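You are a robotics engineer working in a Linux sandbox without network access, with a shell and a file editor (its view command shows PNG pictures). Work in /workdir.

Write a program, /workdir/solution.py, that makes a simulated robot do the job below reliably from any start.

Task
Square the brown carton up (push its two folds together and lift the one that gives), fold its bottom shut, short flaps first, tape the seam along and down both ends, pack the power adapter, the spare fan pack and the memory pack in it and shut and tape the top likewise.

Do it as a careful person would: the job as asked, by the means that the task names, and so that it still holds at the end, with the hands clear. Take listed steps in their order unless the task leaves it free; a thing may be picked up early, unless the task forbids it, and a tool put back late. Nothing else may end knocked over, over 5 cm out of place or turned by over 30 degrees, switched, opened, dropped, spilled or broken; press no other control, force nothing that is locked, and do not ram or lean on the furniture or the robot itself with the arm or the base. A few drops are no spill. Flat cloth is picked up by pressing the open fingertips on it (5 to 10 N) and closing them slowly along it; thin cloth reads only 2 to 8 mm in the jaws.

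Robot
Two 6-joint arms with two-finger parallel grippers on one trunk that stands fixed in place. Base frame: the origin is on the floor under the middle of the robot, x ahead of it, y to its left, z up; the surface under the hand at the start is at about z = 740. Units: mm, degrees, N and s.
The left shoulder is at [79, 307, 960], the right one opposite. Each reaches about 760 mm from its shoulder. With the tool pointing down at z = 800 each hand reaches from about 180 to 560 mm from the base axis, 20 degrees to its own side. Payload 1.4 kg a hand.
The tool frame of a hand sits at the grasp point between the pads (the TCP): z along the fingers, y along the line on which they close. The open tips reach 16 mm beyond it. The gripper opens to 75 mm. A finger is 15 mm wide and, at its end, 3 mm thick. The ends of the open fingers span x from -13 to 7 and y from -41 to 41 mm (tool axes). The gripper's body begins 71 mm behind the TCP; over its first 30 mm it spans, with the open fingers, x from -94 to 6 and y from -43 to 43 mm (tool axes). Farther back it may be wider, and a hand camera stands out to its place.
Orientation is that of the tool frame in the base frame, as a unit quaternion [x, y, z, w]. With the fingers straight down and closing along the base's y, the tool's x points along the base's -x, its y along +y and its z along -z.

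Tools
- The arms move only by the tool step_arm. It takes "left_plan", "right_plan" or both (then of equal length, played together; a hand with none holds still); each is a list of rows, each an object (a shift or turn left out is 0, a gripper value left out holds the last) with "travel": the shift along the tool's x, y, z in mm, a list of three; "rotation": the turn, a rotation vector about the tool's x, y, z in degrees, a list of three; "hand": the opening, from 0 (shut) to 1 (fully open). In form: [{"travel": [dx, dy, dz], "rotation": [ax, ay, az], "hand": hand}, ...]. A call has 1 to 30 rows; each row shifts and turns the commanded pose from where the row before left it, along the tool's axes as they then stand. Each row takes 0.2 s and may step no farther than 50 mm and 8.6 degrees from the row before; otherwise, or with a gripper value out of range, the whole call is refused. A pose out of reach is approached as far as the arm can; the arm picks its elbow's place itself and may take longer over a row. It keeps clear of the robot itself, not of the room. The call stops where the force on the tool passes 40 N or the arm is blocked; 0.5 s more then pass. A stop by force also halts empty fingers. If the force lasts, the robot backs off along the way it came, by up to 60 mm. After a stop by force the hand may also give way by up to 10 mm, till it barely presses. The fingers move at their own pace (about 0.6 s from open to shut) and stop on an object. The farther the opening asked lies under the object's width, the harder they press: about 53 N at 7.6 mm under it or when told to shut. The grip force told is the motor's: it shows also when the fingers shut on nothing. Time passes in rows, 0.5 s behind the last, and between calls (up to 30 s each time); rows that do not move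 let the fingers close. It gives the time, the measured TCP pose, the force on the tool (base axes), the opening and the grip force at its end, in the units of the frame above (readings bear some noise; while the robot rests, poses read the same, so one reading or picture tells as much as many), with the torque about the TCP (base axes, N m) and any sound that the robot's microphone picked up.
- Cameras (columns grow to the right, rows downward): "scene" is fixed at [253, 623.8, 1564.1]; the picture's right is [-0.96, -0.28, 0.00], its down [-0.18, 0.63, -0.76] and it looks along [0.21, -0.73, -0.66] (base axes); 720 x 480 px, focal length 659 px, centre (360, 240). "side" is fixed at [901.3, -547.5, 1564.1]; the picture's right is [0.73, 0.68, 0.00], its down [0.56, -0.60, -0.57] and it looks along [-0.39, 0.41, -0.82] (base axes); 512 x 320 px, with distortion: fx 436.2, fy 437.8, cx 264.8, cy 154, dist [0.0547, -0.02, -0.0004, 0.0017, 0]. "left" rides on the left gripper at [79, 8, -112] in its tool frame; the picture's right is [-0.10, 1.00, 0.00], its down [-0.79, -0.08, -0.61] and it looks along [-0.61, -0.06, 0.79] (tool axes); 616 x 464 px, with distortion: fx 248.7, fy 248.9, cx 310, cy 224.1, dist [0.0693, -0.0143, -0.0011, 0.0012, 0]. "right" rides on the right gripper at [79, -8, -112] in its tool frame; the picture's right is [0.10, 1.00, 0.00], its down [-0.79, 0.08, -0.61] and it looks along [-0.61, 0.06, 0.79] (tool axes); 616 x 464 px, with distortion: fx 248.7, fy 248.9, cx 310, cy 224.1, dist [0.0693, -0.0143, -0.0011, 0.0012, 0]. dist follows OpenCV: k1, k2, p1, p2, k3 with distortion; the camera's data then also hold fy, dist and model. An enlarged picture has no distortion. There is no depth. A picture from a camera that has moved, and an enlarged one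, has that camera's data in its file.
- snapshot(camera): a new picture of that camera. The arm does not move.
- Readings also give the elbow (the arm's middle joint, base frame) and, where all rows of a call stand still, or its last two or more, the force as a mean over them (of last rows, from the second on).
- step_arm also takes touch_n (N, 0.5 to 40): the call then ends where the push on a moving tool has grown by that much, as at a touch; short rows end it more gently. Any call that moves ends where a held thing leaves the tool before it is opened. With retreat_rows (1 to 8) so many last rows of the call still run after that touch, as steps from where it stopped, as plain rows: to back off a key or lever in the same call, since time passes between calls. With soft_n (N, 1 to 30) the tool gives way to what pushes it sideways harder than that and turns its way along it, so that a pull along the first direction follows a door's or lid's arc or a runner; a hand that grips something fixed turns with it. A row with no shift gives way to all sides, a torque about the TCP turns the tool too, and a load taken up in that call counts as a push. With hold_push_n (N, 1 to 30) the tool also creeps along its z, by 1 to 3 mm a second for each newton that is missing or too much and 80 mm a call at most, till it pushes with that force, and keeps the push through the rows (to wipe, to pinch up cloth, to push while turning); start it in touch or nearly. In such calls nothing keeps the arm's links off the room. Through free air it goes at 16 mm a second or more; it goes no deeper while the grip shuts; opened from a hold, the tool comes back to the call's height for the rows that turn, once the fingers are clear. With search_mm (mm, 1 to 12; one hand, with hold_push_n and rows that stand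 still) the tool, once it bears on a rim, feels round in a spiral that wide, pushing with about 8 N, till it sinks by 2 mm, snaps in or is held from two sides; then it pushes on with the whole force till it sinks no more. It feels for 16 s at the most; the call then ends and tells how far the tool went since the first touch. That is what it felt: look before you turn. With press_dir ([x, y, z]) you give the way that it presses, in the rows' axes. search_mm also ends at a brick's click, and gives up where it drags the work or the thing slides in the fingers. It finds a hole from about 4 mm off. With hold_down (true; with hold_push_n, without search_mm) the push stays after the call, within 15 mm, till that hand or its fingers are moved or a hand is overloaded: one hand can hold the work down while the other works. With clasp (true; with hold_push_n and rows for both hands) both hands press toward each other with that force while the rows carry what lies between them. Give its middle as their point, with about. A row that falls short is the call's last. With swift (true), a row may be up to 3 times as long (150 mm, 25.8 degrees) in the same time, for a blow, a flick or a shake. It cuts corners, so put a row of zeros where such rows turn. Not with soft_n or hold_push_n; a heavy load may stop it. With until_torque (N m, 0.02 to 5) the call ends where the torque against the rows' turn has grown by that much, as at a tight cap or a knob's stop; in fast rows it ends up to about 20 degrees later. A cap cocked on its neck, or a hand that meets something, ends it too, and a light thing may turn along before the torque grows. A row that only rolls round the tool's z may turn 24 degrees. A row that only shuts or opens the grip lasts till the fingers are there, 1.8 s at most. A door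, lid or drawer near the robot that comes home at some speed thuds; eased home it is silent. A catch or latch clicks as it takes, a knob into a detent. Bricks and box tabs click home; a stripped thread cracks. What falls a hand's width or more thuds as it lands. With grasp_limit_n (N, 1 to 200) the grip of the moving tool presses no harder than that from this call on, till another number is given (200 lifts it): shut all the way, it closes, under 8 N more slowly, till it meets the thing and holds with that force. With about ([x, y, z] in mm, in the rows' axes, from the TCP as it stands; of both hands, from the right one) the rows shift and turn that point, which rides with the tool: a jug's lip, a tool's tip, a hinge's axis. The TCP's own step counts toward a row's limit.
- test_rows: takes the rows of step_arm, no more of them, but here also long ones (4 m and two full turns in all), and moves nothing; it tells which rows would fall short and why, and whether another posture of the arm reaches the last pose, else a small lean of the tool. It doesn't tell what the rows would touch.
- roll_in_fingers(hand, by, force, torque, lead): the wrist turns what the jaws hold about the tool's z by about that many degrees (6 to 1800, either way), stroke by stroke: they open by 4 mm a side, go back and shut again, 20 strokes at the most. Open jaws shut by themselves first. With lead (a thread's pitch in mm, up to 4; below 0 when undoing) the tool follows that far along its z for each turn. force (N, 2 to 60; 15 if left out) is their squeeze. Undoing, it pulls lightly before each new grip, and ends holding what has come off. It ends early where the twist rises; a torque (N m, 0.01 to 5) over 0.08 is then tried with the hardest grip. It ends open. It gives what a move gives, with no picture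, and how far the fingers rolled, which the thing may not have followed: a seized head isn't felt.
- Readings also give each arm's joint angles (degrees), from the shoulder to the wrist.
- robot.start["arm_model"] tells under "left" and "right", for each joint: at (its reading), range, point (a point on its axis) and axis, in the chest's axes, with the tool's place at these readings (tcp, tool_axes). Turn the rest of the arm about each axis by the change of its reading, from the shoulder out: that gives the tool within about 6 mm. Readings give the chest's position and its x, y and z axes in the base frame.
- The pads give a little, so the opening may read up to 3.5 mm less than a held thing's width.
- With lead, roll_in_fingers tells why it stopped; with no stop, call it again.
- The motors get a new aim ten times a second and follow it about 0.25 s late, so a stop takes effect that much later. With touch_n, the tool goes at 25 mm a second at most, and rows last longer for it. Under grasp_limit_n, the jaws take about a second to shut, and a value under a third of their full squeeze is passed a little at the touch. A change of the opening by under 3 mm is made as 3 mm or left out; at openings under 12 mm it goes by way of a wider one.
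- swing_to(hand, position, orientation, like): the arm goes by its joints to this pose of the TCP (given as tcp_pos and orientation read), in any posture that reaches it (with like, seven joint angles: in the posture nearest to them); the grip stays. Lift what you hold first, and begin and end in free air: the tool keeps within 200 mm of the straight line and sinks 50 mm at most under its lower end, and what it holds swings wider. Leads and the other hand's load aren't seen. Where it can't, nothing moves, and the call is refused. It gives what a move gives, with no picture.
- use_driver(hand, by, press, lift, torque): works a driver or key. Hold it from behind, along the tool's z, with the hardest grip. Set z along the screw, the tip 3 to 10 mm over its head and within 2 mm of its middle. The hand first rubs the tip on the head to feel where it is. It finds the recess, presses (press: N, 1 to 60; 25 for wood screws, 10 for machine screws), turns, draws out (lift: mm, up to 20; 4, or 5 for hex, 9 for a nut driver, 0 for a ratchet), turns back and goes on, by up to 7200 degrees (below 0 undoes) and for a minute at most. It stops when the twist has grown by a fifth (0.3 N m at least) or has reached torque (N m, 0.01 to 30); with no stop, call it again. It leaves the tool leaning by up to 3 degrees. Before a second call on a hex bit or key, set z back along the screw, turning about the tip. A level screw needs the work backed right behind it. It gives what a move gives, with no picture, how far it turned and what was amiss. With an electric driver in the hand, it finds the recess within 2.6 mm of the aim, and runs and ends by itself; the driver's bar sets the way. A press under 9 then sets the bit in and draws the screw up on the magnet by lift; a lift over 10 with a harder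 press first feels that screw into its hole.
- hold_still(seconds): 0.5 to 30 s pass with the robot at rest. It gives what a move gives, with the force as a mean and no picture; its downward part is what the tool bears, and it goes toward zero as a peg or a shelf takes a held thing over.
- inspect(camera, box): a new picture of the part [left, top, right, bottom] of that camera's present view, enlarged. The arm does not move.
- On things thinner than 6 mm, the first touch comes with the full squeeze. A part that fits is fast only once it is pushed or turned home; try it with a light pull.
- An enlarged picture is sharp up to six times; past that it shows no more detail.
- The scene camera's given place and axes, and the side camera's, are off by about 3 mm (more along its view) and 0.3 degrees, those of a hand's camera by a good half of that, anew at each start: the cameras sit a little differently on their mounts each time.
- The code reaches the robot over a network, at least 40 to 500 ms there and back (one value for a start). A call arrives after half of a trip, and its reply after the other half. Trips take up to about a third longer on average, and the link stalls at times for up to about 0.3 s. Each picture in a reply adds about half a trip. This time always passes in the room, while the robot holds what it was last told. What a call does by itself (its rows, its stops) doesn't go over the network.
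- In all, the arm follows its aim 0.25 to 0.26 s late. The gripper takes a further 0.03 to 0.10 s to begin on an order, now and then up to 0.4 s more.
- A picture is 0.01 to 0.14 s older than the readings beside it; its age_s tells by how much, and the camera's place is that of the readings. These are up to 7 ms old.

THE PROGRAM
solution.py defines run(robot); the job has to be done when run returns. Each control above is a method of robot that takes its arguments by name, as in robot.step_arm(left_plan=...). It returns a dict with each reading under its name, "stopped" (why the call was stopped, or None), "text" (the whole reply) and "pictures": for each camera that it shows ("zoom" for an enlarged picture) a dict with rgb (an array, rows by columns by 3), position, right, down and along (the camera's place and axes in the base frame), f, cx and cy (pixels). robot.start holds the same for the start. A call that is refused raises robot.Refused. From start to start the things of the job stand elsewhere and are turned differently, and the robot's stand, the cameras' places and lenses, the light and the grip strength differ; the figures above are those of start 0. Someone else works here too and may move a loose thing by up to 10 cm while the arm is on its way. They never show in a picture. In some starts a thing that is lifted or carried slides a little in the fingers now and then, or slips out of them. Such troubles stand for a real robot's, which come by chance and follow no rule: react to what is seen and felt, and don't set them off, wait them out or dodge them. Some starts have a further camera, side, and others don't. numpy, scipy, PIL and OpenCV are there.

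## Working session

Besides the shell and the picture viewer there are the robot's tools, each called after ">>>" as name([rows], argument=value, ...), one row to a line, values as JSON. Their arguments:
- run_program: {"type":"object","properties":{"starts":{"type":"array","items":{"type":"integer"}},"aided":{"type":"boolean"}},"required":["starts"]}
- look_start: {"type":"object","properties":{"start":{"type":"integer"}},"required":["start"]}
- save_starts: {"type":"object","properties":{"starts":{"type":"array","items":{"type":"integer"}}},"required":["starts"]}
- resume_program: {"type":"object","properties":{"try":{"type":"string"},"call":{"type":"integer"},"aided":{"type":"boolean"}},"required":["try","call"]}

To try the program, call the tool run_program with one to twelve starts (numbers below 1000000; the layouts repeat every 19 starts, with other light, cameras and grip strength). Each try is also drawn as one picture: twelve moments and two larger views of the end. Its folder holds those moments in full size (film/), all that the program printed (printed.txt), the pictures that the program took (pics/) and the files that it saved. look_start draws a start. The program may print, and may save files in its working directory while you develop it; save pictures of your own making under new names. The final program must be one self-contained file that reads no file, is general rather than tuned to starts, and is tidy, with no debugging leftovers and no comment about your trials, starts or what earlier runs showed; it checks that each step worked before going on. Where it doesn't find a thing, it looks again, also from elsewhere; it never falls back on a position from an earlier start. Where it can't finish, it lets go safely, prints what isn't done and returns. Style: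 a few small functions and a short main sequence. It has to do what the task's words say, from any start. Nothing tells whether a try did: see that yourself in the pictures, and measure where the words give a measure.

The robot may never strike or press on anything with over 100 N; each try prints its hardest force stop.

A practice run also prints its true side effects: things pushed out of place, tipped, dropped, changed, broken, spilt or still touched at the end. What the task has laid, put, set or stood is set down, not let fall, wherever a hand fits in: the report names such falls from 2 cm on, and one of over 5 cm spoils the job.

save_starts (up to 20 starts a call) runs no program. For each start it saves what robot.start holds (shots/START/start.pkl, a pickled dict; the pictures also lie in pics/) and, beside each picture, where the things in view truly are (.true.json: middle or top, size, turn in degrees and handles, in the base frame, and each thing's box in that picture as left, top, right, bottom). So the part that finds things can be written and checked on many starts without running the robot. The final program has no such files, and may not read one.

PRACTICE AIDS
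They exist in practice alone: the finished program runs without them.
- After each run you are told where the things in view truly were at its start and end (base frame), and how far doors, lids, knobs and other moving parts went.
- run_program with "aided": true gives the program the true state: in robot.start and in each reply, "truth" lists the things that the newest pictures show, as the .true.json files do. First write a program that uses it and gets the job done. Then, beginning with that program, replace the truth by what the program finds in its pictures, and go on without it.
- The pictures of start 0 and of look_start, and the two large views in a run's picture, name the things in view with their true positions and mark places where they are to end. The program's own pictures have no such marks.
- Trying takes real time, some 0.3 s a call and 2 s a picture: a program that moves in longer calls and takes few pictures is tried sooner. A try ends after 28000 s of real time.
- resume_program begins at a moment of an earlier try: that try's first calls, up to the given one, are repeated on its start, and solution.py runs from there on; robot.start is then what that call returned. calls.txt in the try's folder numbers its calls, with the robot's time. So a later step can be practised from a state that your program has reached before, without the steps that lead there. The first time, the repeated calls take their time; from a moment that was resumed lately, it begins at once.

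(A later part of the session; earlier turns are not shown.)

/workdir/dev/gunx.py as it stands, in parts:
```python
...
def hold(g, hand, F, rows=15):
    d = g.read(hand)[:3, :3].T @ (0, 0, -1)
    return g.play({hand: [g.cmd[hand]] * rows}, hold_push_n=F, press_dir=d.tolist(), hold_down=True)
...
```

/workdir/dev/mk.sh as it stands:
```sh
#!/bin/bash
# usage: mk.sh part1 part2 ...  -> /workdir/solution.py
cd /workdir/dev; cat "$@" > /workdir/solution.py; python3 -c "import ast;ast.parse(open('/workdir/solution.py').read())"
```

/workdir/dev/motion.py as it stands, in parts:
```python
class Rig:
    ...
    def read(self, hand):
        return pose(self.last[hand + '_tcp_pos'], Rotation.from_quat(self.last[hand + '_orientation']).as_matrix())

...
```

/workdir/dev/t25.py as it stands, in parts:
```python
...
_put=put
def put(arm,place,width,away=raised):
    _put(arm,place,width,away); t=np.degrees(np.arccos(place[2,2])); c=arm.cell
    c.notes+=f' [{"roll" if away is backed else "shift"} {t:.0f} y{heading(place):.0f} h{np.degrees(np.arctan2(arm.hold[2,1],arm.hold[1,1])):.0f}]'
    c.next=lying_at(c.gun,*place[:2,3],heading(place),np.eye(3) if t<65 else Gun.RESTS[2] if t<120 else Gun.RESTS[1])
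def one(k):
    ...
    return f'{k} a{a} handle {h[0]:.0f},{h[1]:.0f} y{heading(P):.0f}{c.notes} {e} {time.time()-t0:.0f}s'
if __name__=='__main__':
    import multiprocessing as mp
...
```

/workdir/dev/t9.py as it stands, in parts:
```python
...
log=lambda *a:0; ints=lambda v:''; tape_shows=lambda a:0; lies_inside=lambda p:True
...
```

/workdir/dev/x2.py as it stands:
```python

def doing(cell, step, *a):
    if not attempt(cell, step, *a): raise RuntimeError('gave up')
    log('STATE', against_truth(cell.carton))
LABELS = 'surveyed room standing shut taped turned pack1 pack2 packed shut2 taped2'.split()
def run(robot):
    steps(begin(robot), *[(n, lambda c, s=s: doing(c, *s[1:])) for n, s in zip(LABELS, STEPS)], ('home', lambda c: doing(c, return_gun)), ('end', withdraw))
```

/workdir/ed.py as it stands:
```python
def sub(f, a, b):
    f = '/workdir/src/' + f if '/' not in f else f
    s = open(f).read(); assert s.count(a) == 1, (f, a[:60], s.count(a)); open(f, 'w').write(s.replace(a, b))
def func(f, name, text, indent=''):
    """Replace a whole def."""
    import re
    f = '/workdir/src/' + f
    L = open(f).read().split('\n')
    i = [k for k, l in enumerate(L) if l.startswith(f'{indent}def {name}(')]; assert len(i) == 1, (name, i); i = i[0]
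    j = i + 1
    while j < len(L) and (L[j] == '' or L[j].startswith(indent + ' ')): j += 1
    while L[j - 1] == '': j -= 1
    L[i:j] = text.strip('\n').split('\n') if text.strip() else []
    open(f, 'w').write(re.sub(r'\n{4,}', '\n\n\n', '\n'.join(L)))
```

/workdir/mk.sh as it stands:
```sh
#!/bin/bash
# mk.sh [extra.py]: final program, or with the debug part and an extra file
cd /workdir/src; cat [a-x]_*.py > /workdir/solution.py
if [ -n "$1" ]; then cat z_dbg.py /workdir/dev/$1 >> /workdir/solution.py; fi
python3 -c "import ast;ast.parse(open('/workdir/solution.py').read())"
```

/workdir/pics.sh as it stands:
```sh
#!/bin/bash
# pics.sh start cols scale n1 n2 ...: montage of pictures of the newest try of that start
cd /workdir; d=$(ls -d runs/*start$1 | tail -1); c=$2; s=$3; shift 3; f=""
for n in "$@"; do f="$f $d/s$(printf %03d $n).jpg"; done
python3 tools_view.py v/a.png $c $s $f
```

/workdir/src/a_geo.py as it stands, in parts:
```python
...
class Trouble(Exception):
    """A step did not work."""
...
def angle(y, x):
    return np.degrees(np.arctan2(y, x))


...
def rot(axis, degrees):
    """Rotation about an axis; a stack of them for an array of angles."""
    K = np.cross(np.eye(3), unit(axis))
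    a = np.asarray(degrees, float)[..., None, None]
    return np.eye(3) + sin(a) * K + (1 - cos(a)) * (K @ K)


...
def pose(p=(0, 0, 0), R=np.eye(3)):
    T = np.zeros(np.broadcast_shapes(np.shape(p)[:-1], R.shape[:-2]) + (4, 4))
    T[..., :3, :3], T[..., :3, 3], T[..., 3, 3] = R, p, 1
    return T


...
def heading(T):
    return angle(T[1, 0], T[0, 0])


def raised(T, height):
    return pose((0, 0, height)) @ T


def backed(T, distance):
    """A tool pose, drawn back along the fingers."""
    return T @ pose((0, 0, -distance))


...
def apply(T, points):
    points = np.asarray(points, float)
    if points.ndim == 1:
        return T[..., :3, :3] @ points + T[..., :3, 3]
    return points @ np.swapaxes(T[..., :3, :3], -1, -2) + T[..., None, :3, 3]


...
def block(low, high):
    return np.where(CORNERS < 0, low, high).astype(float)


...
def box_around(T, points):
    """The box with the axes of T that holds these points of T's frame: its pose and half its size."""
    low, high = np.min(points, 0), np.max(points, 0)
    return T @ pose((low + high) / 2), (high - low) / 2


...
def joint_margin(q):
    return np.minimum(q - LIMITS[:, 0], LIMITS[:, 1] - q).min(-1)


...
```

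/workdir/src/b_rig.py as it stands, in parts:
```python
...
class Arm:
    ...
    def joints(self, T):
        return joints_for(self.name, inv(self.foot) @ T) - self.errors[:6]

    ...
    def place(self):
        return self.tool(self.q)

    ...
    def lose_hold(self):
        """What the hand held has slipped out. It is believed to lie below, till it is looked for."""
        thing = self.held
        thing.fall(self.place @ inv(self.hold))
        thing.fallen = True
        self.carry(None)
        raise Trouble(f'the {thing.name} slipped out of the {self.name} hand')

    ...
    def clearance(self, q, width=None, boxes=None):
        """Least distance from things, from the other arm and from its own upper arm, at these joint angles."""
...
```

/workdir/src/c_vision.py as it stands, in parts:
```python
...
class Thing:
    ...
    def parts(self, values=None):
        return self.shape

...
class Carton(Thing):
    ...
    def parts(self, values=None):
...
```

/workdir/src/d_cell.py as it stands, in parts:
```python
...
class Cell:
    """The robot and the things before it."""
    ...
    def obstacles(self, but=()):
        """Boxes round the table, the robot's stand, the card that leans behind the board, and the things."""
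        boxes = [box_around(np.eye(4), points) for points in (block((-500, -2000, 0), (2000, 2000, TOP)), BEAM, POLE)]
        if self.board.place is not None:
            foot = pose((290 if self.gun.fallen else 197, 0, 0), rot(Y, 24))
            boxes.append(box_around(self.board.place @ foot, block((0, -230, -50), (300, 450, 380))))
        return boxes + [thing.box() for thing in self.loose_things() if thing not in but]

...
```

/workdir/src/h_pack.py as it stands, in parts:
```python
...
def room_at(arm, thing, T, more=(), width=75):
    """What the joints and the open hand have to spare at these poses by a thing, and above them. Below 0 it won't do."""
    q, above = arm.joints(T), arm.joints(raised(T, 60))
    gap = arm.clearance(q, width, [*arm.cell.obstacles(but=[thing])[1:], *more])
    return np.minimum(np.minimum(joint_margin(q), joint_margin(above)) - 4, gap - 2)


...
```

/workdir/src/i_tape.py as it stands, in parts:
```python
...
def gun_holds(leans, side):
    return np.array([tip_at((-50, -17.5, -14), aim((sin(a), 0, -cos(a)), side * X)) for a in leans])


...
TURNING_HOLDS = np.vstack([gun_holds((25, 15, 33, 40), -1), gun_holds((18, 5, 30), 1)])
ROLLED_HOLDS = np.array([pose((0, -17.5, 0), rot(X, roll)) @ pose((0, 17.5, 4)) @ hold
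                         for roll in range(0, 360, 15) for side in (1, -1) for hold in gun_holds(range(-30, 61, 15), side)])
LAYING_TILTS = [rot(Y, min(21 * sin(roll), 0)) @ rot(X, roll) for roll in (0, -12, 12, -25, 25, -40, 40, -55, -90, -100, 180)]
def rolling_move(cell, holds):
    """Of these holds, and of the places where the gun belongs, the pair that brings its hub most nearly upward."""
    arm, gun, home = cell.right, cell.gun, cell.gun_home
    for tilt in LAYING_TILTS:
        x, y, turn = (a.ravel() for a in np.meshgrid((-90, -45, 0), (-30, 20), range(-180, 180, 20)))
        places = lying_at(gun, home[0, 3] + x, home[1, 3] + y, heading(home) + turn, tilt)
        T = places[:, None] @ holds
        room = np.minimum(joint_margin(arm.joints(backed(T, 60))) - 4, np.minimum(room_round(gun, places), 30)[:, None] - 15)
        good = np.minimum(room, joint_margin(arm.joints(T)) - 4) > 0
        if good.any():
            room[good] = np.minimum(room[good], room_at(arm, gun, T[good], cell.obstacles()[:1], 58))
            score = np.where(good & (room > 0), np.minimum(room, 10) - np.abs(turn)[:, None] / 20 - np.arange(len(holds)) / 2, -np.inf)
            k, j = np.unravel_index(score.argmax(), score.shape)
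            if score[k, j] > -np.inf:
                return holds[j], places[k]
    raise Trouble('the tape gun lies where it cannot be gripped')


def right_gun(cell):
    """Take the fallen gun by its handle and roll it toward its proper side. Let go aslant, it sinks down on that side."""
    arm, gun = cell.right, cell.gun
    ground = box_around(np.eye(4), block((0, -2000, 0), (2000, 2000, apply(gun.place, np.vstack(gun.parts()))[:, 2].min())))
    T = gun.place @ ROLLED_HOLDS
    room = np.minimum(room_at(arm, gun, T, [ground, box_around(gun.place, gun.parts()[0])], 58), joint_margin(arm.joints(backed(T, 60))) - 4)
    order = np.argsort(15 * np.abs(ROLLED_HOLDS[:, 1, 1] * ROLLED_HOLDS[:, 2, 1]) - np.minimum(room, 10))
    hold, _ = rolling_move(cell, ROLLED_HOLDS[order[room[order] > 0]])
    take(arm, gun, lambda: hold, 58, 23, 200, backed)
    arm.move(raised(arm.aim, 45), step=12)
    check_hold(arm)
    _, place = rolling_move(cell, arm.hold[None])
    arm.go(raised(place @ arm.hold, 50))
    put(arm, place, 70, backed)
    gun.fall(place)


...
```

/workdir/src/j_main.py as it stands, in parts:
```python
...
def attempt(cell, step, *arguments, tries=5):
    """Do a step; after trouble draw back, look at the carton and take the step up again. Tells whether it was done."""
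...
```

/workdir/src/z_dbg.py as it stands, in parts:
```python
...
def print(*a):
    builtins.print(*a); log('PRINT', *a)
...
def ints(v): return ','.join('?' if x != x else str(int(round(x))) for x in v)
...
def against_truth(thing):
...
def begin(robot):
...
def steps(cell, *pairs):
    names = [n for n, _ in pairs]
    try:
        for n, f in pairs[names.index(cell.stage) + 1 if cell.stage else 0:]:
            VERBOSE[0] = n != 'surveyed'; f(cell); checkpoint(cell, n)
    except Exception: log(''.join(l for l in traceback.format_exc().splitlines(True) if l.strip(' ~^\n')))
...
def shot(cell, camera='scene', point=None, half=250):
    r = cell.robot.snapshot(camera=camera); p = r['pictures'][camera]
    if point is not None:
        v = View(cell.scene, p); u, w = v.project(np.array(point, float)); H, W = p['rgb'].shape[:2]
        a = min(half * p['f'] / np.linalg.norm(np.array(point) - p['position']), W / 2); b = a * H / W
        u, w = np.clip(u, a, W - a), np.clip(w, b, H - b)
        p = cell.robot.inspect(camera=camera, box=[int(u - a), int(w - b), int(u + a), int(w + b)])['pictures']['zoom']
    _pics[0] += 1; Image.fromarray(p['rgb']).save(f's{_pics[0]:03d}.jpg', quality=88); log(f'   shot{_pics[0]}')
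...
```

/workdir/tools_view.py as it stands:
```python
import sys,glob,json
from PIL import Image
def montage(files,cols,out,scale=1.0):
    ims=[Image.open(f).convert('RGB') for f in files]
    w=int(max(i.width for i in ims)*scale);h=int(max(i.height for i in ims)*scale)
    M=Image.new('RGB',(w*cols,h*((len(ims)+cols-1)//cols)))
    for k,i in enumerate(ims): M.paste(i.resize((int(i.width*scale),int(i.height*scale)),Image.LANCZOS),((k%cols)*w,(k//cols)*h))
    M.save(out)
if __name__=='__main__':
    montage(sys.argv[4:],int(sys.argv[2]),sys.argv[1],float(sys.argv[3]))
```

```bash
cd /workdir && python3 - <<'EOF'
exec(open('/workdir/ed.py').read())
sub('i_tape.py','pose((0, 17.5, 4))','pose((0, 17.5, 6))')
sub('i_tape.py',"[:, 2].min())))","[:, 2].min() - 3)))")
sub('/workdir/dev/t25.py',"    _put(arm,place,width,away); t=","    hold=arm.hold; _put(arm,place,width,away); t=")
sub('/workdir/dev/t25.py',"arm.hold[2,1],arm.hold[1,1]","hold[2,1],hold[1,1]")
EOF
time OMP_NUM_THREADS=1 python3 dev/t25.py 2>&1 | cut -c1-200 | sed 's/the tape gun lies where it cannot be gripped/NOGRIP/'
```

```text
0 a3 handle 529,-494 y-174 NOGRIP ['right_gun', 'rolling_move'] 0s
1 a1 handle 724,-478 y162 NOGRIP ['right_gun', 'rolling_move'] 0s
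2 a3 handle 234,-417 y57 NOGRIP ['right_gun', 'rolling_move'] 0s
3 a3 handle 372,-288 y-8 NOGRIP ['right_gun', 'rolling_move'] 0s
4 a3 handle 621,-252 y-25 NOGRIP ['right_gun', 'rolling_move'] 0s
5 a2 handle 658,-200 y-77 NOGRIP ['right_gun', 'rolling_move'] 0s
6 a1 handle 391,-280 y-45 NOGRIP ['right_gun', 'rolling_move'] 0s
7 a4 handle 602,-64 y-99 NOGRIP ['right_gun', 'rolling_move'] 0s
8 a3 handle 657,-401 y104 NOGRIP ['right_gun', 'rolling_move'] 0s
9 a1 handle 712,-94 y130 NOGRIP ['right_gun', 'rolling_move'] 0s
10 a3 handle 507,-494 y68 NOGRIP ['right_gun', 'rolling_move'] 0s
11 a0 handle 468,-493 y104 [shift 0 y35 h180] [shift 0 y6 h0] OK 1s
12 a2 handle 693,-374 y-115 [roll 42 y-74 h120] [shift 0 y6 h0] OK 1s
13 a4 handle 670,-47 y-86 NOGRIP ['right_gun', 'rolling_move'] 0s
14 a0 handle 643,-283 y94 [roll 26 y46 h165] [shift 0 y6 h0] OK 1s
15 a4 handle 625,-315 y-164 [roll 26 y-114 h-105] [shift 0 y6 h0] OK 1s
16 a1 handle 575,-420 y-55 NOGRIP ['right_gun', 'rolling_move'] 0s
17 a3 handle 316,-195 y-47 NOGRIP ['right_gun', 'rolling_move'] 0s
18 a4 handle 637,-338 y-150 [roll 26 y-114 h-105] [shift 0 y6 h0] OK 1s
19 a2 handle 767,-358 y-158 NOGRIP ['right_gun', 'rolling_move'] 0s
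20 a4 handle 456,-475 y8 [roll 26 y6 h0] [shift 0 y6 h0] OK 1s
21 a1 handle 363,-455 y163 NOGRIP ['right_gun', 'rolling_move'] 0s
22 a3 handle 430,-513 y55 NOGRIP ['right_gun', 'rolling_move'] 1s
23 a0 handle 597,-407 y-139 [roll 26 y46 h-165] [shift 0 y6 h0] OK 1s
24 a1 handle 676,-341 y159 NOGRIP ['right_gun', 'rolling_move'] 0s
25 a1 handle 270,-358 y-48 NOGRIP ['right_gun', 'rolling_move'] 0s
26 a4 handle 366,-538 y77 [roll 26 y26 h180] [shift 0 y6 h0] OK 1s
27 a0 handle 365,-420 y-64 [shift 0 y6 h0] OK 0s
28 a2 handle 807,-111 y-168 NOGRIP ['right_gun', 'rolling_move'] 0s
29 a4 handle 339,-486 y-38 [roll 26 y6 h0] [shift 0 y6 h0] OK 1s
30 a0 handle 463,-515 y33 [shift 0 y6 h0] OK 0s
31 a1 handle 626,-501 y-162 NOGRIP ['right_gun', 'rolling_move'] 0s
32 a4 handle 677,-14 y168 NOGRIP ['right_gun', 'rolling_move'] 0s
33 a4 handle 616,-385 y92 [roll 26 y6 h0] OK 1s
34 a0 handle 584,-445 y54 NOGRIP ['right_gun', 'rolling_move'] 0s
35 a0 handle 416,-522 y-17 [shift 0 y6 h0] OK 0s
36 a1 handle 483,-248 y13 NOGRIP ['right_gun', 'rolling_move'] 0s
37 a0 handle 581,-537 y73 [roll 26 y6 h-15] OK 1s
38 a0 handle 761,-533 y121 NOGRIP ['right_gun', 'rolling_move'] 0s
39 a4 handle 505,-405 y-70 [roll 26 y6 h30] [shift 0 y6 h0] OK 1s
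real	0m34.708s
user	1m5.768s
sys	0m0.353s
```

```bash
cd /workdir && python3 - <<'EOF'
exec(open('/workdir/ed.py').read())
sub('i_tape.py','pose((0, 17.5, 6))','pose((-8, 17.5, 6))')
sub('i_tape.py',"room_at(arm, gun, T[good], cell","room_at(arm, gun, raised(T[good], 4), cell")
sub('/workdir/dev/t25.py',"hold[2,1],hold[1,1]","hold[1,2],-hold[2,2]")
EOF
time OMP_NUM_THREADS=1 python3 dev/t25.py 2>&1 | cut -c1-200 | sed 's/the tape gun lies where it cannot be gripped/NOGRIP/; s/\[shift 0 y6 h[-0-9]*\]/S/; s/handle//'
```

```text
0 a3  529,-494 y-174 NOGRIP ['right_gun', 'rolling_move'] 0s
1 a1  724,-478 y162 NOGRIP ['right_gun', 'rolling_move'] 0s
2 a3  234,-417 y57 [roll 13 y-14 h-60] S OK 1s
3 a3  372,-288 y-8 [roll 13 y6 h-60] S OK 1s
4 a3  621,-252 y-25 NOGRIP ['right_gun', 'rolling_move'] 0s
5 a2  658,-200 y-77 NOGRIP ['right_gun', 'rolling_move'] 0s
6 a1  391,-280 y-45 NOGRIP ['right_gun', 'rolling_move'] 0s
7 a4  602,-64 y-99 NOGRIP ['right_gun', 'rolling_move'] 0s
8 a3  657,-401 y104 [roll 40 y6 h-120] S OK 1s
9 a1  712,-94 y130 NOGRIP ['right_gun', 'rolling_move'] 0s
10 a3  507,-494 y68 [roll 25 y6 h-90] S OK 1s
11 a0  468,-493 y104 [shift 0 y35 h0] S OK 1s
12 a2  693,-374 y-115 [roll 57 y-74 h135] S OK 1s
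13 a4  670,-47 y-86 NOGRIP ['right_gun', 'rolling_move'] 0s
14 a0  643,-283 y94 [roll 0 y46 h-15] S OK 1s
15 a4  625,-315 y-164 [roll 13 y126 h75] [shift 0 y42 h0] S OK 1s
16 a1  575,-420 y-55 [roll 180 y6 h180] [roll 90 y-54 h165] [roll 13 y-14 h75] S OK 2s
17 a3  316,-195 y-47 [roll 12 y6 h-75] OK 1s
18 a4  637,-338 y-150 [roll 13 y-114 h75] S OK 1s
19 a2  767,-358 y-158 NOGRIP ['right_gun', 'rolling_move'] 0s
20 a4  456,-475 y8 [roll 0 y6 h0] S OK 1s
21 a1  363,-455 y163 [roll 90 y146 h165] [roll 0 y46 h15] S OK 1s
22 a3  430,-513 y55 [roll 25 y6 h-90] OK 1s
23 a0  597,-407 y-139 [roll 0 y66 h0] S OK 1s
24 a1  676,-341 y159 [roll 90 y-114 h150] [roll 13 y-114 h75] S OK 2s
25 a1  270,-358 y-48 [roll 90 y-74 h165] [roll 0 y-34 h45] S OK 2s
26 a4  366,-538 y77 [roll 0 y26 h0] S OK 1s
27 a0  365,-420 y-64 S OK 0s
28 a2  807,-111 y-168 NOGRIP ['right_gun', 'rolling_move'] 0s
29 a4  339,-486 y-38 [roll 0 y6 h0] S OK 1s
30 a0  463,-515 y33 S OK 0s
31 a1  626,-501 y-162 [roll 180 y66 h-165] [roll 57 y146 h150] NOGRIP ['shift_gun', 'take', 'take'] 1s
32 a4  677,-14 y168 NOGRIP ['right_gun', 'rolling_move'] 0s
33 a4  616,-385 y92 [roll 0 y6 h0] OK 1s
34 a0  584,-445 y54 [roll 0 y26 h0] S OK 1s
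35 a0  416,-522 y-17 S OK 0s
36 a1  483,-248 y13 NOGRIP ['right_gun', 'rolling_move'] 0s
37 a0  581,-537 y73 [roll 0 y6 h-15] S OK 1s
38 a0  761,-533 y121 NOGRIP ['right_gun', 'rolling_move'] 0s
39 a4  505,-405 y-70 [roll 0 y-34 h45] S OK 1s
real	0m43.450s
user	1m23.127s
sys	0m0.430s
```

```bash
cd /workdir && cat > dev/t27.py <<'EOF'
import sys; A=sys.argv[1:]
exec(open('/workdir/dev/t25.py').read().split("if __name__")[0])
def right_gun(cell):
    arm,gun=cell.right,cell.gun
    ground = box_around(np.eye(4), block((0, -2000, 0), (2000, 2000, apply(gun.place, np.vstack(gun.parts()))[:, 2].min() - 3)))
    keys=[(x,roll,side,a) for x in (-8,-40) for roll in range(0,360,10) for side in (1,-1) for a in range(-60,91,10)]
    H=np.array([pose((0, -17.5, 0), rot(X, roll)) @ pose((x, 17.5, 6)) @ gun_holds([a],side)[0] for x,roll,side,a in keys])
    T=gun.place@H; q=arm.joints(T); m=np.minimum(joint_margin(q),joint_margin(arm.joints(backed(T,60))))-4; m2=joint_margin(arm.joints(raised(T,60)))-4
    g=[arm.clearance(q,58,b)-2 for b in (cell.obstacles(but=[gun])[1:],[ground],[box_around(gun.place,gun.parts()[0])])]
    R=np.array([m,m2]+g); o=np.argsort(-R.min(0))
    raise Trouble(f'{(R.min(0)>0).sum()} '+' '.join(f'{keys[k]}{R[:,k].astype(int).tolist()}'.replace(' ','') for k in list(o[:1])+[k for k in o if keys[k][0]==-8][:1]))
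for k in A: print(one(int(k)))
EOF
OMP_NUM_THREADS=1 python3 dev/t27.py 0 1 4 5 6 7 9 13 19 32 36 38 | cut -c1-150
```

```text
0 a3 handle 529,-494 y-174 2 (-8,290,1,-10)[27,20,73,6,5] (-8,290,1,-10)[27,20,73,6,5] ['right_gun'] 1s
1 a1 handle 724,-478 y162 0 (-8,150,1,-50)[11,10,41,1,-7] (-8,150,1,-50)[11,10,41,1,-7] ['right_gun'] 1s
4 a3 handle 621,-252 y-25 2 (-8,290,-1,10)[31,26,1,5,1] (-8,290,-1,10)[31,26,1,5,1] ['right_gun'] 1s
5 a2 handle 658,-200 y-77 0 (-8,110,-1,0)[12,-2,4,27,18] (-8,110,-1,0)[12,-2,4,27,18] ['right_gun'] 1s
6 a1 handle 391,-280 y-45 0 (-40,230,-1,0)[21,23,0,-2,-1] (-8,230,-1,10)[14,20,-1,-3,1] ['right_gun'] 1s
7 a4 handle 602,-64 y-99 0 (-8,70,1,-30)[22,11,-3,39,9] (-8,70,1,-30)[22,11,-3,39,9] ['right_gun'] 1s
9 a1 handle 712,-94 y130 0 (-40,110,-1,20)[1,6,-1,-6,51] (-8,110,-1,30)[-6,1,-5,-6,34] ['right_gun'] 1s
13 a4 handle 670,-47 y-86 1 (-8,90,-1,10)[6,0,2,30,19] (-8,90,-1,10)[6,0,2,30,19] ['right_gun'] 1s
19 a2 handle 767,-358 y-158 0 (-8,160,-1,-30)[4,8,14,14,-4] (-8,160,-1,-30)[4,8,14,14,-4] ['right_gun'] 1s
32 a4 handle 677,-14 y168 0 (-8,20,1,-50)[9,-2,-6,33,-15] (-8,20,1,-50)[9,-2,-6,33,-15] ['right_gun'] 1s
36 a1 handle 483,-248 y13 0 (-8,240,-1,20)[18,22,-5,-5,11] (-8,240,-1,20)[18,22,-5,-5,11] ['right_gun'] 1s
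38 a0 handle 761,-533 y121 0 (-8,280,-1,-10)[0,11,33,-12,-8] (-8,280,-1,-10)[0,11,33,-12,-8] ['right_gun'] 1s
```

```bash
cd /workdir && python3 - <<'EOF'
exec(open('/workdir/ed.py').read())
sub('i_tape.py',"for roll in range(0, 360, 15) for side in (1, -1) for hold in gun_holds(range(-30, 61, 15), side)","for roll in range(0, 360, 10) for side in (1, -1) for hold in gun_holds(range(-50, 61, 10), side)")
sub('i_tape.py',"ROLLED_HOLDS[order[room[order] > 0]]","ROLLED_HOLDS[order[room[order] > np.clip(room.max() - 5, -4, 2)]][:150]")
sub('i_tape.py',"np.arange(len(holds)) / 2","np.arange(len(holds)) / 5")
EOF
OMP_NUM_THREADS=1 python3 dev/t25.py 0 1 4 5 6 7 9 13 19 31 32 36 38 2>&1 | cut -c1-200 | sed 's/the tape gun lies where it cannot be gripped/NOGRIP/; s/\[shift 0 y6 h[-0-9]*\]/S/; s/handle//'
cat > dev/x3.py <<'EOF'
exec(open('/workdir/dev/x2.py').read()) if False else None
def doing(cell, step, *a, **k):
    if not attempt(cell, step, *a, **k): raise RuntimeError('gave up')
    log('STATE', against_truth(cell.carton))
DROPS, _count, _send = @DROPS@, [0], Cell.send
def send(self, paths, widths, options):
    st = [f.name for f in traceback.extract_stack()]
    if DROPS and self.right.held is self.gun and self.right in paths and ('hold_long_flaps' in st or 'lay_tape' in st):
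        _count[0] += 1
        if _count[0] > DROPS[0]:
            part = DROPS.pop(0) % 1; _count[0] = 0
            _send(self, {a: p[:max(1, int(len(p) * part))] for a, p in paths.items()}, widths, options)
            _send(self, {self.right: np.tile(self.right.order, (3, 1))}, {self.right: 45}, {})
            _send(self, {self.right: np.tile(self.right.order, (6, 1))}, {self.right: 0}, {})
            log('DROP', ints(self.right.tip), self.right.width); shot(self, 'scene', (500, -250, 760), 400)
            if self.right.width < 8: self.right.lose_hold()
            return ''
    return _send(self, paths, widths, options)
Cell.send = send
_right_gun = right_gun
def right_gun(cell):
    log('RIGHT', against_truth(cell.gun), ints(apply(cell.gun.place, (-58, -18, 0)))); _right_gun(cell); log('LAID', ints(cell.gun.place[:3, 3])); shot(cell, 'scene', (500, -400, 760), 350)
_rolling_move = rolling_move
def rolling_move(cell, holds):
    h, p = _rolling_move(cell, holds); log('PLAN', len(holds), 'roll', ints([angle(h[1, 2], -h[2, 2]), angle(h[0, 2], math.hypot(h[1, 2], h[2, 2])), h[0, 0] * 1.4]), 'tilt', ints([angle(p[2, 1], p[2, 2]), heading(p)])); return h, p
def run(robot):
    steps(begin(robot), ('shut', 0), ('taped', lambda c: doing(c, tape, tries=14)))
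EOF
sed 's/@DROPS@/[1.9, 5.5, 0.8]/' dev/x3.py > dev/x3a.py; ./mk.sh x3a.py; grep CHECKPOINT runs/081_start44/log.txt runs/081_start54/log.txt | grep shut
```

```text
0 a3  529,-494 y-174 [roll 13 y26 h-60] S OK 1s
1 a1  724,-478 y162 NOGRIP ['right_gun', 'rolling_move'] 0s
4 a3  621,-252 y-25 [roll 0 y6 h-50] S OK 1s
5 a2  658,-200 y-77 [roll 42 y-54 h110] S OK 1s
6 a1  391,-280 y-45 [roll 180 y-34 h-140] [roll 90 y-54 h160] [roll 0 y-14 h30] S OK 2s
7 a4  602,-64 y-99 [roll 13 y126 h70] [shift 0 y42 h0] S OK 1s
9 a1  712,-94 y130 NOGRIP ['right_gun', 'rolling_move'] 0s
13 a4  670,-47 y-86 [roll 26 y-34 h90] S OK 1s
19 a2  767,-358 y-158 NOGRIP ['right_gun', 'rolling_move'] 0s
31 a1  626,-501 y-162 [roll 180 y46 h-170] [roll 90 y-54 h160] [roll 0 y-14 h40] S OK 3s
32 a4  677,-14 y168 NOGRIP ['right_gun', 'rolling_move'] 0s
36 a1  483,-248 y13 NOGRIP ['right_gun', 'rolling_move'] 0s
38 a0  761,-533 y121 NOGRIP ['right_gun', 'rolling_move'] 0s
runs/081_start44/log.txt:CHECKPOINT shut 185 t 384.6
runs/081_start44/log.txt:CHECKPOINT shut2 413 t 889.7
runs/081_start54/log.txt:CHECKPOINT shut 188 t 453.2
runs/081_start54/log.txt:CHECKPOINT shut2 422 t 1063.2
```

>>> resume_program(try="081_start44", call=185, aided=true)

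```text
start 44: the program ran to its end; ended at 1109 s after 351 calls; force stops 0; side effects: none; picture: runs/082_start44/film.png
truly, at the start (base frame, mm): brown carton middle [380.0, -255.0, 750.0], turned -90.0 degrees; power adapter middle [502.0, -68.0, 763.0], turned -87.0 degrees; brown carton inside top [340.0, -255.0, 826.0], turned -90.0 degrees; spare fan pack middle [301.0, -81.0, 761.0], turned 83.0 degrees; memory pack middle [468.0, 81.0, 758.0], turned -47.0 degrees; brown carton back bottom flap middle [296.0, -405.0, 759.0], turned to 0.0 degrees (shut 90.0, open 0.0); brown carton back wall middle [380.0, -405.0, 759.0], turned to 178.0 degrees (shut 90.0, open 0.0); brown carton front bottom flap middle [296.0, -255.0, 750.0], turned to 0.0 degrees (shut 90.0, open 0.0); grey work board middle [410.0, -330.0, 744.0], turned -90.0 degrees; brown carton left bottom flap middle [300.0, -220.0, 756.0], turned to 0.0 degrees (shut 90.0, open 0.0); brown carton back top flap middle [464.0, -405.0, 759.0], turned to 0.0 degrees (shut 90.0, open 0.0); brown carton left wall middle [380.0, -220.0, 756.0], turned to 2.0 degrees (shut 90.0, open 0.0); brown carton front top flap middle [464.0, -255.0, 750.0], turned to 0.0 degrees (shut 90.0, open 0.0); brown carton left top flap middle [460.0, -220.0, 756.0], turned to 0.0 degrees (shut 90.0, open 0.0); red tape gun middle [406.0, -638.0, 777.0], turned 6.0 degrees; carton leaflet middle [731.0, -260.0, 873.0], turned -96.0 degrees
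truly, at the end (base frame, mm): brown carton middle [372.0, -212.0, 869.0], turned -47.0 degrees; power adapter middle [530.0, -17.0, 763.0], turned -177.0 degrees; brown carton inside top [428.0, -159.0, 909.0], turned -47.0 degrees; spare fan pack middle [337.0, 27.0, 761.0], turned 98.0 degrees; memory pack middle [462.0, 81.0, 758.0], turned -92.0 degrees; brown carton front bottom flap middle [400.0, -186.0, 915.0], turned to 90.3 degrees (shut 90.0, open 0.0); brown carton right bottom flap middle [480.0, -213.0, 911.0], turned to 90.0 degrees (shut 90.0, open 0.0); grey work board middle [410.0, -330.0, 744.0], turned -90.0 degrees; brown carton front top flap middle [373.0, -212.0, 786.0], turned to 0.7 degrees (shut 90.0, open 0.0); brown carton right wall middle [506.0, -241.0, 869.0], turned to 89.2 degrees (shut 90.0, open 0.0); brown carton left bottom flap middle [378.0, -106.0, 907.0], turned to 95.7 degrees (shut 90.0, open 0.0); brown carton back bottom flap middle [457.0, -134.0, 915.0], turned to 90.3 degrees (shut 90.0, open 0.0); brown carton right top flap middle [505.0, -241.0, 790.0], turned to 1.2 degrees (shut 90.0, open 0.0); red tape gun middle [409.0, -642.0, 777.0], turned 16.0 degrees; brown carton left wall middle [352.0, -79.0, 869.0], turned to 89.2 degrees (shut 90.0, open 0.0); brown carton back wall middle [485.0, -108.0, 869.0], turned to 90.8 degrees (shut 90.0, open 0.0)
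truly, parts that move: brown carton back bottom flap turns from 90 (shut) to 0 (open) degrees: 0 at the start, -12.9 to 90.3 on the way, 90.3 at the end; brown carton back wall turns from 90 (shut) to 0 (open) degrees: 178 at the start, 45 to 178 on the way, 90.8 at the end; brown carton front bottom flap turns from 90 (shut) to 0 (open) degrees: 0 at the start, -4 to 90.6 on the way, 90.3 at the end; brown carton left bottom flap turns from 90 (shut) to 0 (open) degrees: 0 at the start, 0 to 171.8 on the way, 95.7 at the end; brown carton back top flap turns from 90 (shut) to 0 (open) degrees: 0 at the start, 0 to 2.5 on the way, 0.9 at the end; brown carton left wall turns from 90 (shut) to 0 (open) degrees: 2 at the start, 2 to 135 on the way, 89.2 at the end; brown carton front top flap turns from 90 (shut) to 0 (open) degrees: 0 at the start, -0.9 to 3.9 on the way, 0.7 at the end; brown carton left top flap turns from 90 (shut) to 0 (open) degrees: 0 at the start, 0 to 0 on the way, 0 at the end
Trouble: the tape gun slipped out of the right hand.
Trouble: the tape gun slipped out of the right hand.
solution.py:641: RuntimeWarning: invalid value encountered in divide
  edged = cv2.filter2D(evidence, -1, inner / inner.sum() - outer / outer.sum(), borderType=0)
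solution.py:642: RuntimeWarning: invalid value encountered in divide
  filled = cv2.filter2D(marked, -1, stamp / stamp.sum(), borderType=0)
Trouble: the tape gun slipped out of the right hand.
```

```bash
cd /workdir && grep -E "DROP|TROUBLE|RIGHT|PLAN|LAID|HOLD|shot|gun|TAPE|STATE|Error" runs/082_start44/log.txt | grep -v PRINT | cut -c1-130 | sed 's/tape gun //' | head -90
```

```text
see1 right 0.82/143 d1.3 err 0,-1,0 -0.4
see2 scene 0.85/68 d3.9 err 0,2,0 -0.7
see3 right 0.81/90 d2.1 err 0,1,0 -0.2
see4 right 0.83/133 d1.4 err 1,2,0 -0.1
see5 scene 0.84/63 d3.9 err 0,3,0 -0.3
see6 right 1.00/152 d0.8 err 0,2,0 -0.0
DROP 589,-318,1126 0.0
   shot7
TROUBLE the slipped out of the right hand < lose_hold send go approach hold_long_flaps tape
see9 right NO
see10 right NO
see11 scene NO
see12 right 0.71/56 d5.3 err -3,4,7 0.5 tilt 93/90 h -4,4,7 g0
see13 right 0.81/65 d3.1 err -1,3,6 0.6 tilt 92/90 h -2,4,7 g0
see14 right 0.80/94 d3.3 err -2,-2,5 0.4 tilt 92/90 h -3,-1,5 g0
RIGHT err -2,-2,5 0.4 tilt 92/90 h -3,-1,5 g0 662,-536,790
PLAN 28 roll 20,10,-1 tilt 0,-14
see15 scene 0.86/59 d4.3 err 0,3,4 0.1 tilt 92/90 h -2,3,5 g0
see16 right 0.85/96 d3.4 err 0,2,2 0.5 tilt 91/90 h -1,2,3 g0
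see17 right 0.92/99 d8.2 err 5,2,3 5.9 tilt 83/73 h 11,5,1 g0
HOLD 0,0,0 0,0,0
PLAN 1 roll 20,10,-1 tilt 0,-14
LAID 406,-619,777
   shot18
see19 right 0.81/143 d1.0 err 1,1,4 0.3 tilt 2/0 h 1,0,1 g0
see20 right 0.78/87 d2.3 err -3,0,4 -0.8 tilt 2/0 h -3,0,2 g0
see21 scene 0.92/78 d4.3 err 0,5,4 0.5 tilt 2/0 h 0,3,2 g0
see22 right 0.65/77 d2.4 err -1,3,2 0.6 tilt 2/0 h -1,1,0 g0
see23 right 0.81/144 d1.2 err 1,1,0 -0.1 tilt 0/0 h 0,1,1 g0
see24 right 0.75/86 d1.6 err -1,0,1 -0.4 tilt 0/0 h -2,1,1 g0
see25 right 0.81/145 d1.2 err 0,1,1 -0.0
see26 scene 0.86/70 d3.8 err 0,2,1 -0.5
see27 right 0.81/88 d2.1 err -1,0,0 -0.1
see28 right 0.80/130 d1.5 err -1,1,0 -0.0
see29 scene 0.84/63 d3.8 err -1,2,0 -0.3
see30 right 1.00/152 d0.8 err -1,1,0 0.0
see34 right 1.00/86 d6.8 err 0,2,2 -5.6
HOLD 2,0,1 0,0,0
DROP 522,-243,1065 0.0
   shot35
TROUBLE the slipped out of the right hand < lose_hold send roll lay_tape
TAPE right 140,91,67,4,2,0
TAPE right 133,89,63,5,3,3
TAPE right 130,92,65,7,7,3
see40 right 0.63/81 d2.9 err -7,5,6 3.1 tilt 95/90 h -3,5,3 g0
see41 right 0.95/105 d2.5 err -4,-1,5 3.0 tilt 94/90 h -1,0,1 g0
RIGHT err -4,-1,5 3.0 tilt 94/90 h -1,0,1 g0 665,-512,787
PLAN 33 roll 20,10,-1 tilt 0,-14
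see42 scene 0.71/47 d4.5 err -1,4,4 -0.5 tilt 94/90 h -3,4,1 g0
see43 right NO
see44 right 0.80/88 d8.8 err 3,4,5 8.7 tilt 89/75 h 11,5,3 g0
HOLD 0,0,0 0,0,0
PLAN 1 roll 20,10,-1 tilt 0,-14
LAID 406,-619,777
   shot45
see46 right 0.81/147 d1.0 err -1,2,3 0.1 tilt 2/0 h -1,0,1 g0
see47 right 0.77/88 d2.1 err -2,0,3 -0.7 tilt 1/0 h -3,0,1 g0
see48 scene 0.89/75 d4.2 err -1,4,3 0.2 tilt 1/0 h -1,3,1 g0
see49 right 0.71/79 d2.4 err -2,2,2 0.3 tilt 1/0 h -2,1,0 g0
see50 right 0.81/115 d1.4 err -3,1,0 0.2 tilt 0/0 h -2,1,1 g0
see51 right 0.79/108 d1.4 err -3,1,1 -0.1 tilt 0/0 h -3,1,1 g0
see52 right 0.81/113 d1.3 err -3,1,1 0.1
see53 scene 0.88/71 d3.9 err -2,2,1 -0.4
see54 right 0.83/91 d2.0 err -2,1,0 0.0
see55 right 0.82/134 d1.3 err -1,1,0 -0.0
see56 scene 0.83/63 d3.8 err -2,1,0 -0.3
see57 right 1.00/151 d0.7 err -2,1,0 -0.1
DROP 526,-544,1070 0.0
   shot58
TROUBLE the slipped out of the right hand < lose_hold send go approach hold_long_flaps tape
see60 right 0.86/85 d2.5 err -1,2,2 -0.2 tilt 91/90 h -3,1,1 g0
see61 right 0.89/122 d2.0 err -1,1,0 0.4 tilt 91/90 h -1,0,-1 g0
RIGHT err -1,1,0 0.4 tilt 91/90 h -1,0,-1 g0 526,-676,792
PLAN 21 roll 10,-10,-1 tilt 0,46
see62 scene 0.85/44 d4.5 err -3,0,0 -0.1 tilt 91/90 h -4,-1,-1 g0
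see63 right NO
see64 right NO
HOLD 0,0,0 0,0,0
PLAN 1 roll 10,-10,-1 tilt 0,-34
LAID 361,-619,777
   shot65
see66 right 0.81/120 d1.5 err -2,2,3 0.1 tilt 1/0 h -2,2,2 g0
see67 right 0.79/115 d1.8 err -1,1,2 0.2 tilt 1/0 h -2,1,1 g0
see68 scene 0.85/73 d4.6 err 0,2,2 0.4 tilt 1/0 h -1,2,1 g0
see69 right 0.75/82 d2.3 err -1,1,1 0.4 tilt 1/0 h -2,1,-1 g0
see70 right 0.82/115 d1.3 err -2,2,0 0.2 tilt 0/0 h -2,1,1 g0
see71 right 0.80/109 d1.4 err -3,1,1 -0.1 tilt 0/0 h -3,0,1 g0
see72 right 0.80/146 d1.1 err -2,1,1 0.1
see73 scene 0.88/70 d3.8 err -2,3,1 -0.5
see74 right 0.82/89 d2.0 err -2,1,0 -0.1
```

```bash
cd /workdir && ./pics.sh 44 3 0.7 7 16 17 18 35 44; grep -A14 "^see16 " runs/082_start44/log.txt | cut -c1-100;  grep -B1 -A3 "^LAID" runs/082_start44/log.txt | grep "^\[" | cut -c1-60; tail -12 runs/082_start44/log.txt | cut -c1-120
```

```text
see16 right tape gun 0.85/96 d3.4 err 0,2,2 0.5 tilt 91/90 h -1,2,3 g0
[241] r -428,114,-80 F0,-1,0 w58 | 424,-156,869 y133 t0 1,?,87,?,?
[242] r -439,79,-86 F1,0,1 w58 | 424,-156,869 y133 t0 1,?,87,?,?
[243] r -444,78,-79 F0,0,1 w22 | 424,-156,869 y133 t0 1,?,87,?,?
[244] r -287,-2,31 F0,0,-5 w22 | 424,-156,869 y133 t0 1,?,87,?,?
[245] r -285,-3,79 F-2,0,-5 w22 | 424,-156,869 y133 t0 1,?,87,53,?
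see17 right tape gun 0.92/99 d8.2 err 5,2,3 5.9 tilt 83/73 h 11,5,1 g0
HOLD tape gun 0,0,0 0,0,0
PLAN 1 roll 20,10,-1 tilt 0,-14
[249] r -472,298,-73 F0,-1,-4 w22 | 424,-156,869 y133 t0 1,?,87,?,?
[250] r -474,297,-75 F3,0,3 w22 | 424,-156,869 y133 t0 1,?,?,?,?
[251] r -285,375,-91 F3,-1,4 w22 | 425,-156,869 y133 t0 1,?,?,?,?
[252] r -274,374,-107 F1,-1,0 w70 | 425,-156,869 y133 t0 1,?,?,?,?
[253] r -277,395,-54 F4,-1,0 w70 | 425,-156,869 y133 t0 1,?,?,?,?
LAID 406,-619,777
[253] r -277,395,-54 F4,-1,0 w70 | 425,-156,869 y133 t0 1,?,
[353] r -278,395,-55 F2,-1,-1 w70 | 425,-157,869 y133 t0 1,?
[434] r -245,399,-51 F-2,0,-1 w70 | 425,-157,869 y133 t0 1,?
[523] r 177,-5,117 F-1,2,-7 w22 | 428,-160,869 y133 t0 1,96,90,90,90
[526] r -453,237,-72 F0,0,-3 w22 | 
[527] r -453,237,-87 F0,0,-4 w22 | 
[528] r -336,398,-110 F1,0,0 w22 | 
[529] r -333,397,-113 F0,-1,0 w52 | 
[530] r -329,395,-60 F-2,0,-1 w52 | 
see82 right carton 0.94/153 d2.6 err -2,3,0,0 T 1,96,90,90,90 E 1,90,90,85,90
TAPE right 40,41,65,48,48,46
see83 left carton 0.86/113 d2.4 err -2,-3,0,-1 T 1,96,90,90,90 E 1,90,90,85,90
TAPE left 72,63,56,48,45,44
STATE err -2,-3,0,-1 T 1,96,90,90,90 E 1,90,90,85,90
CHECKPOINT taped 536 t 1109.3
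```

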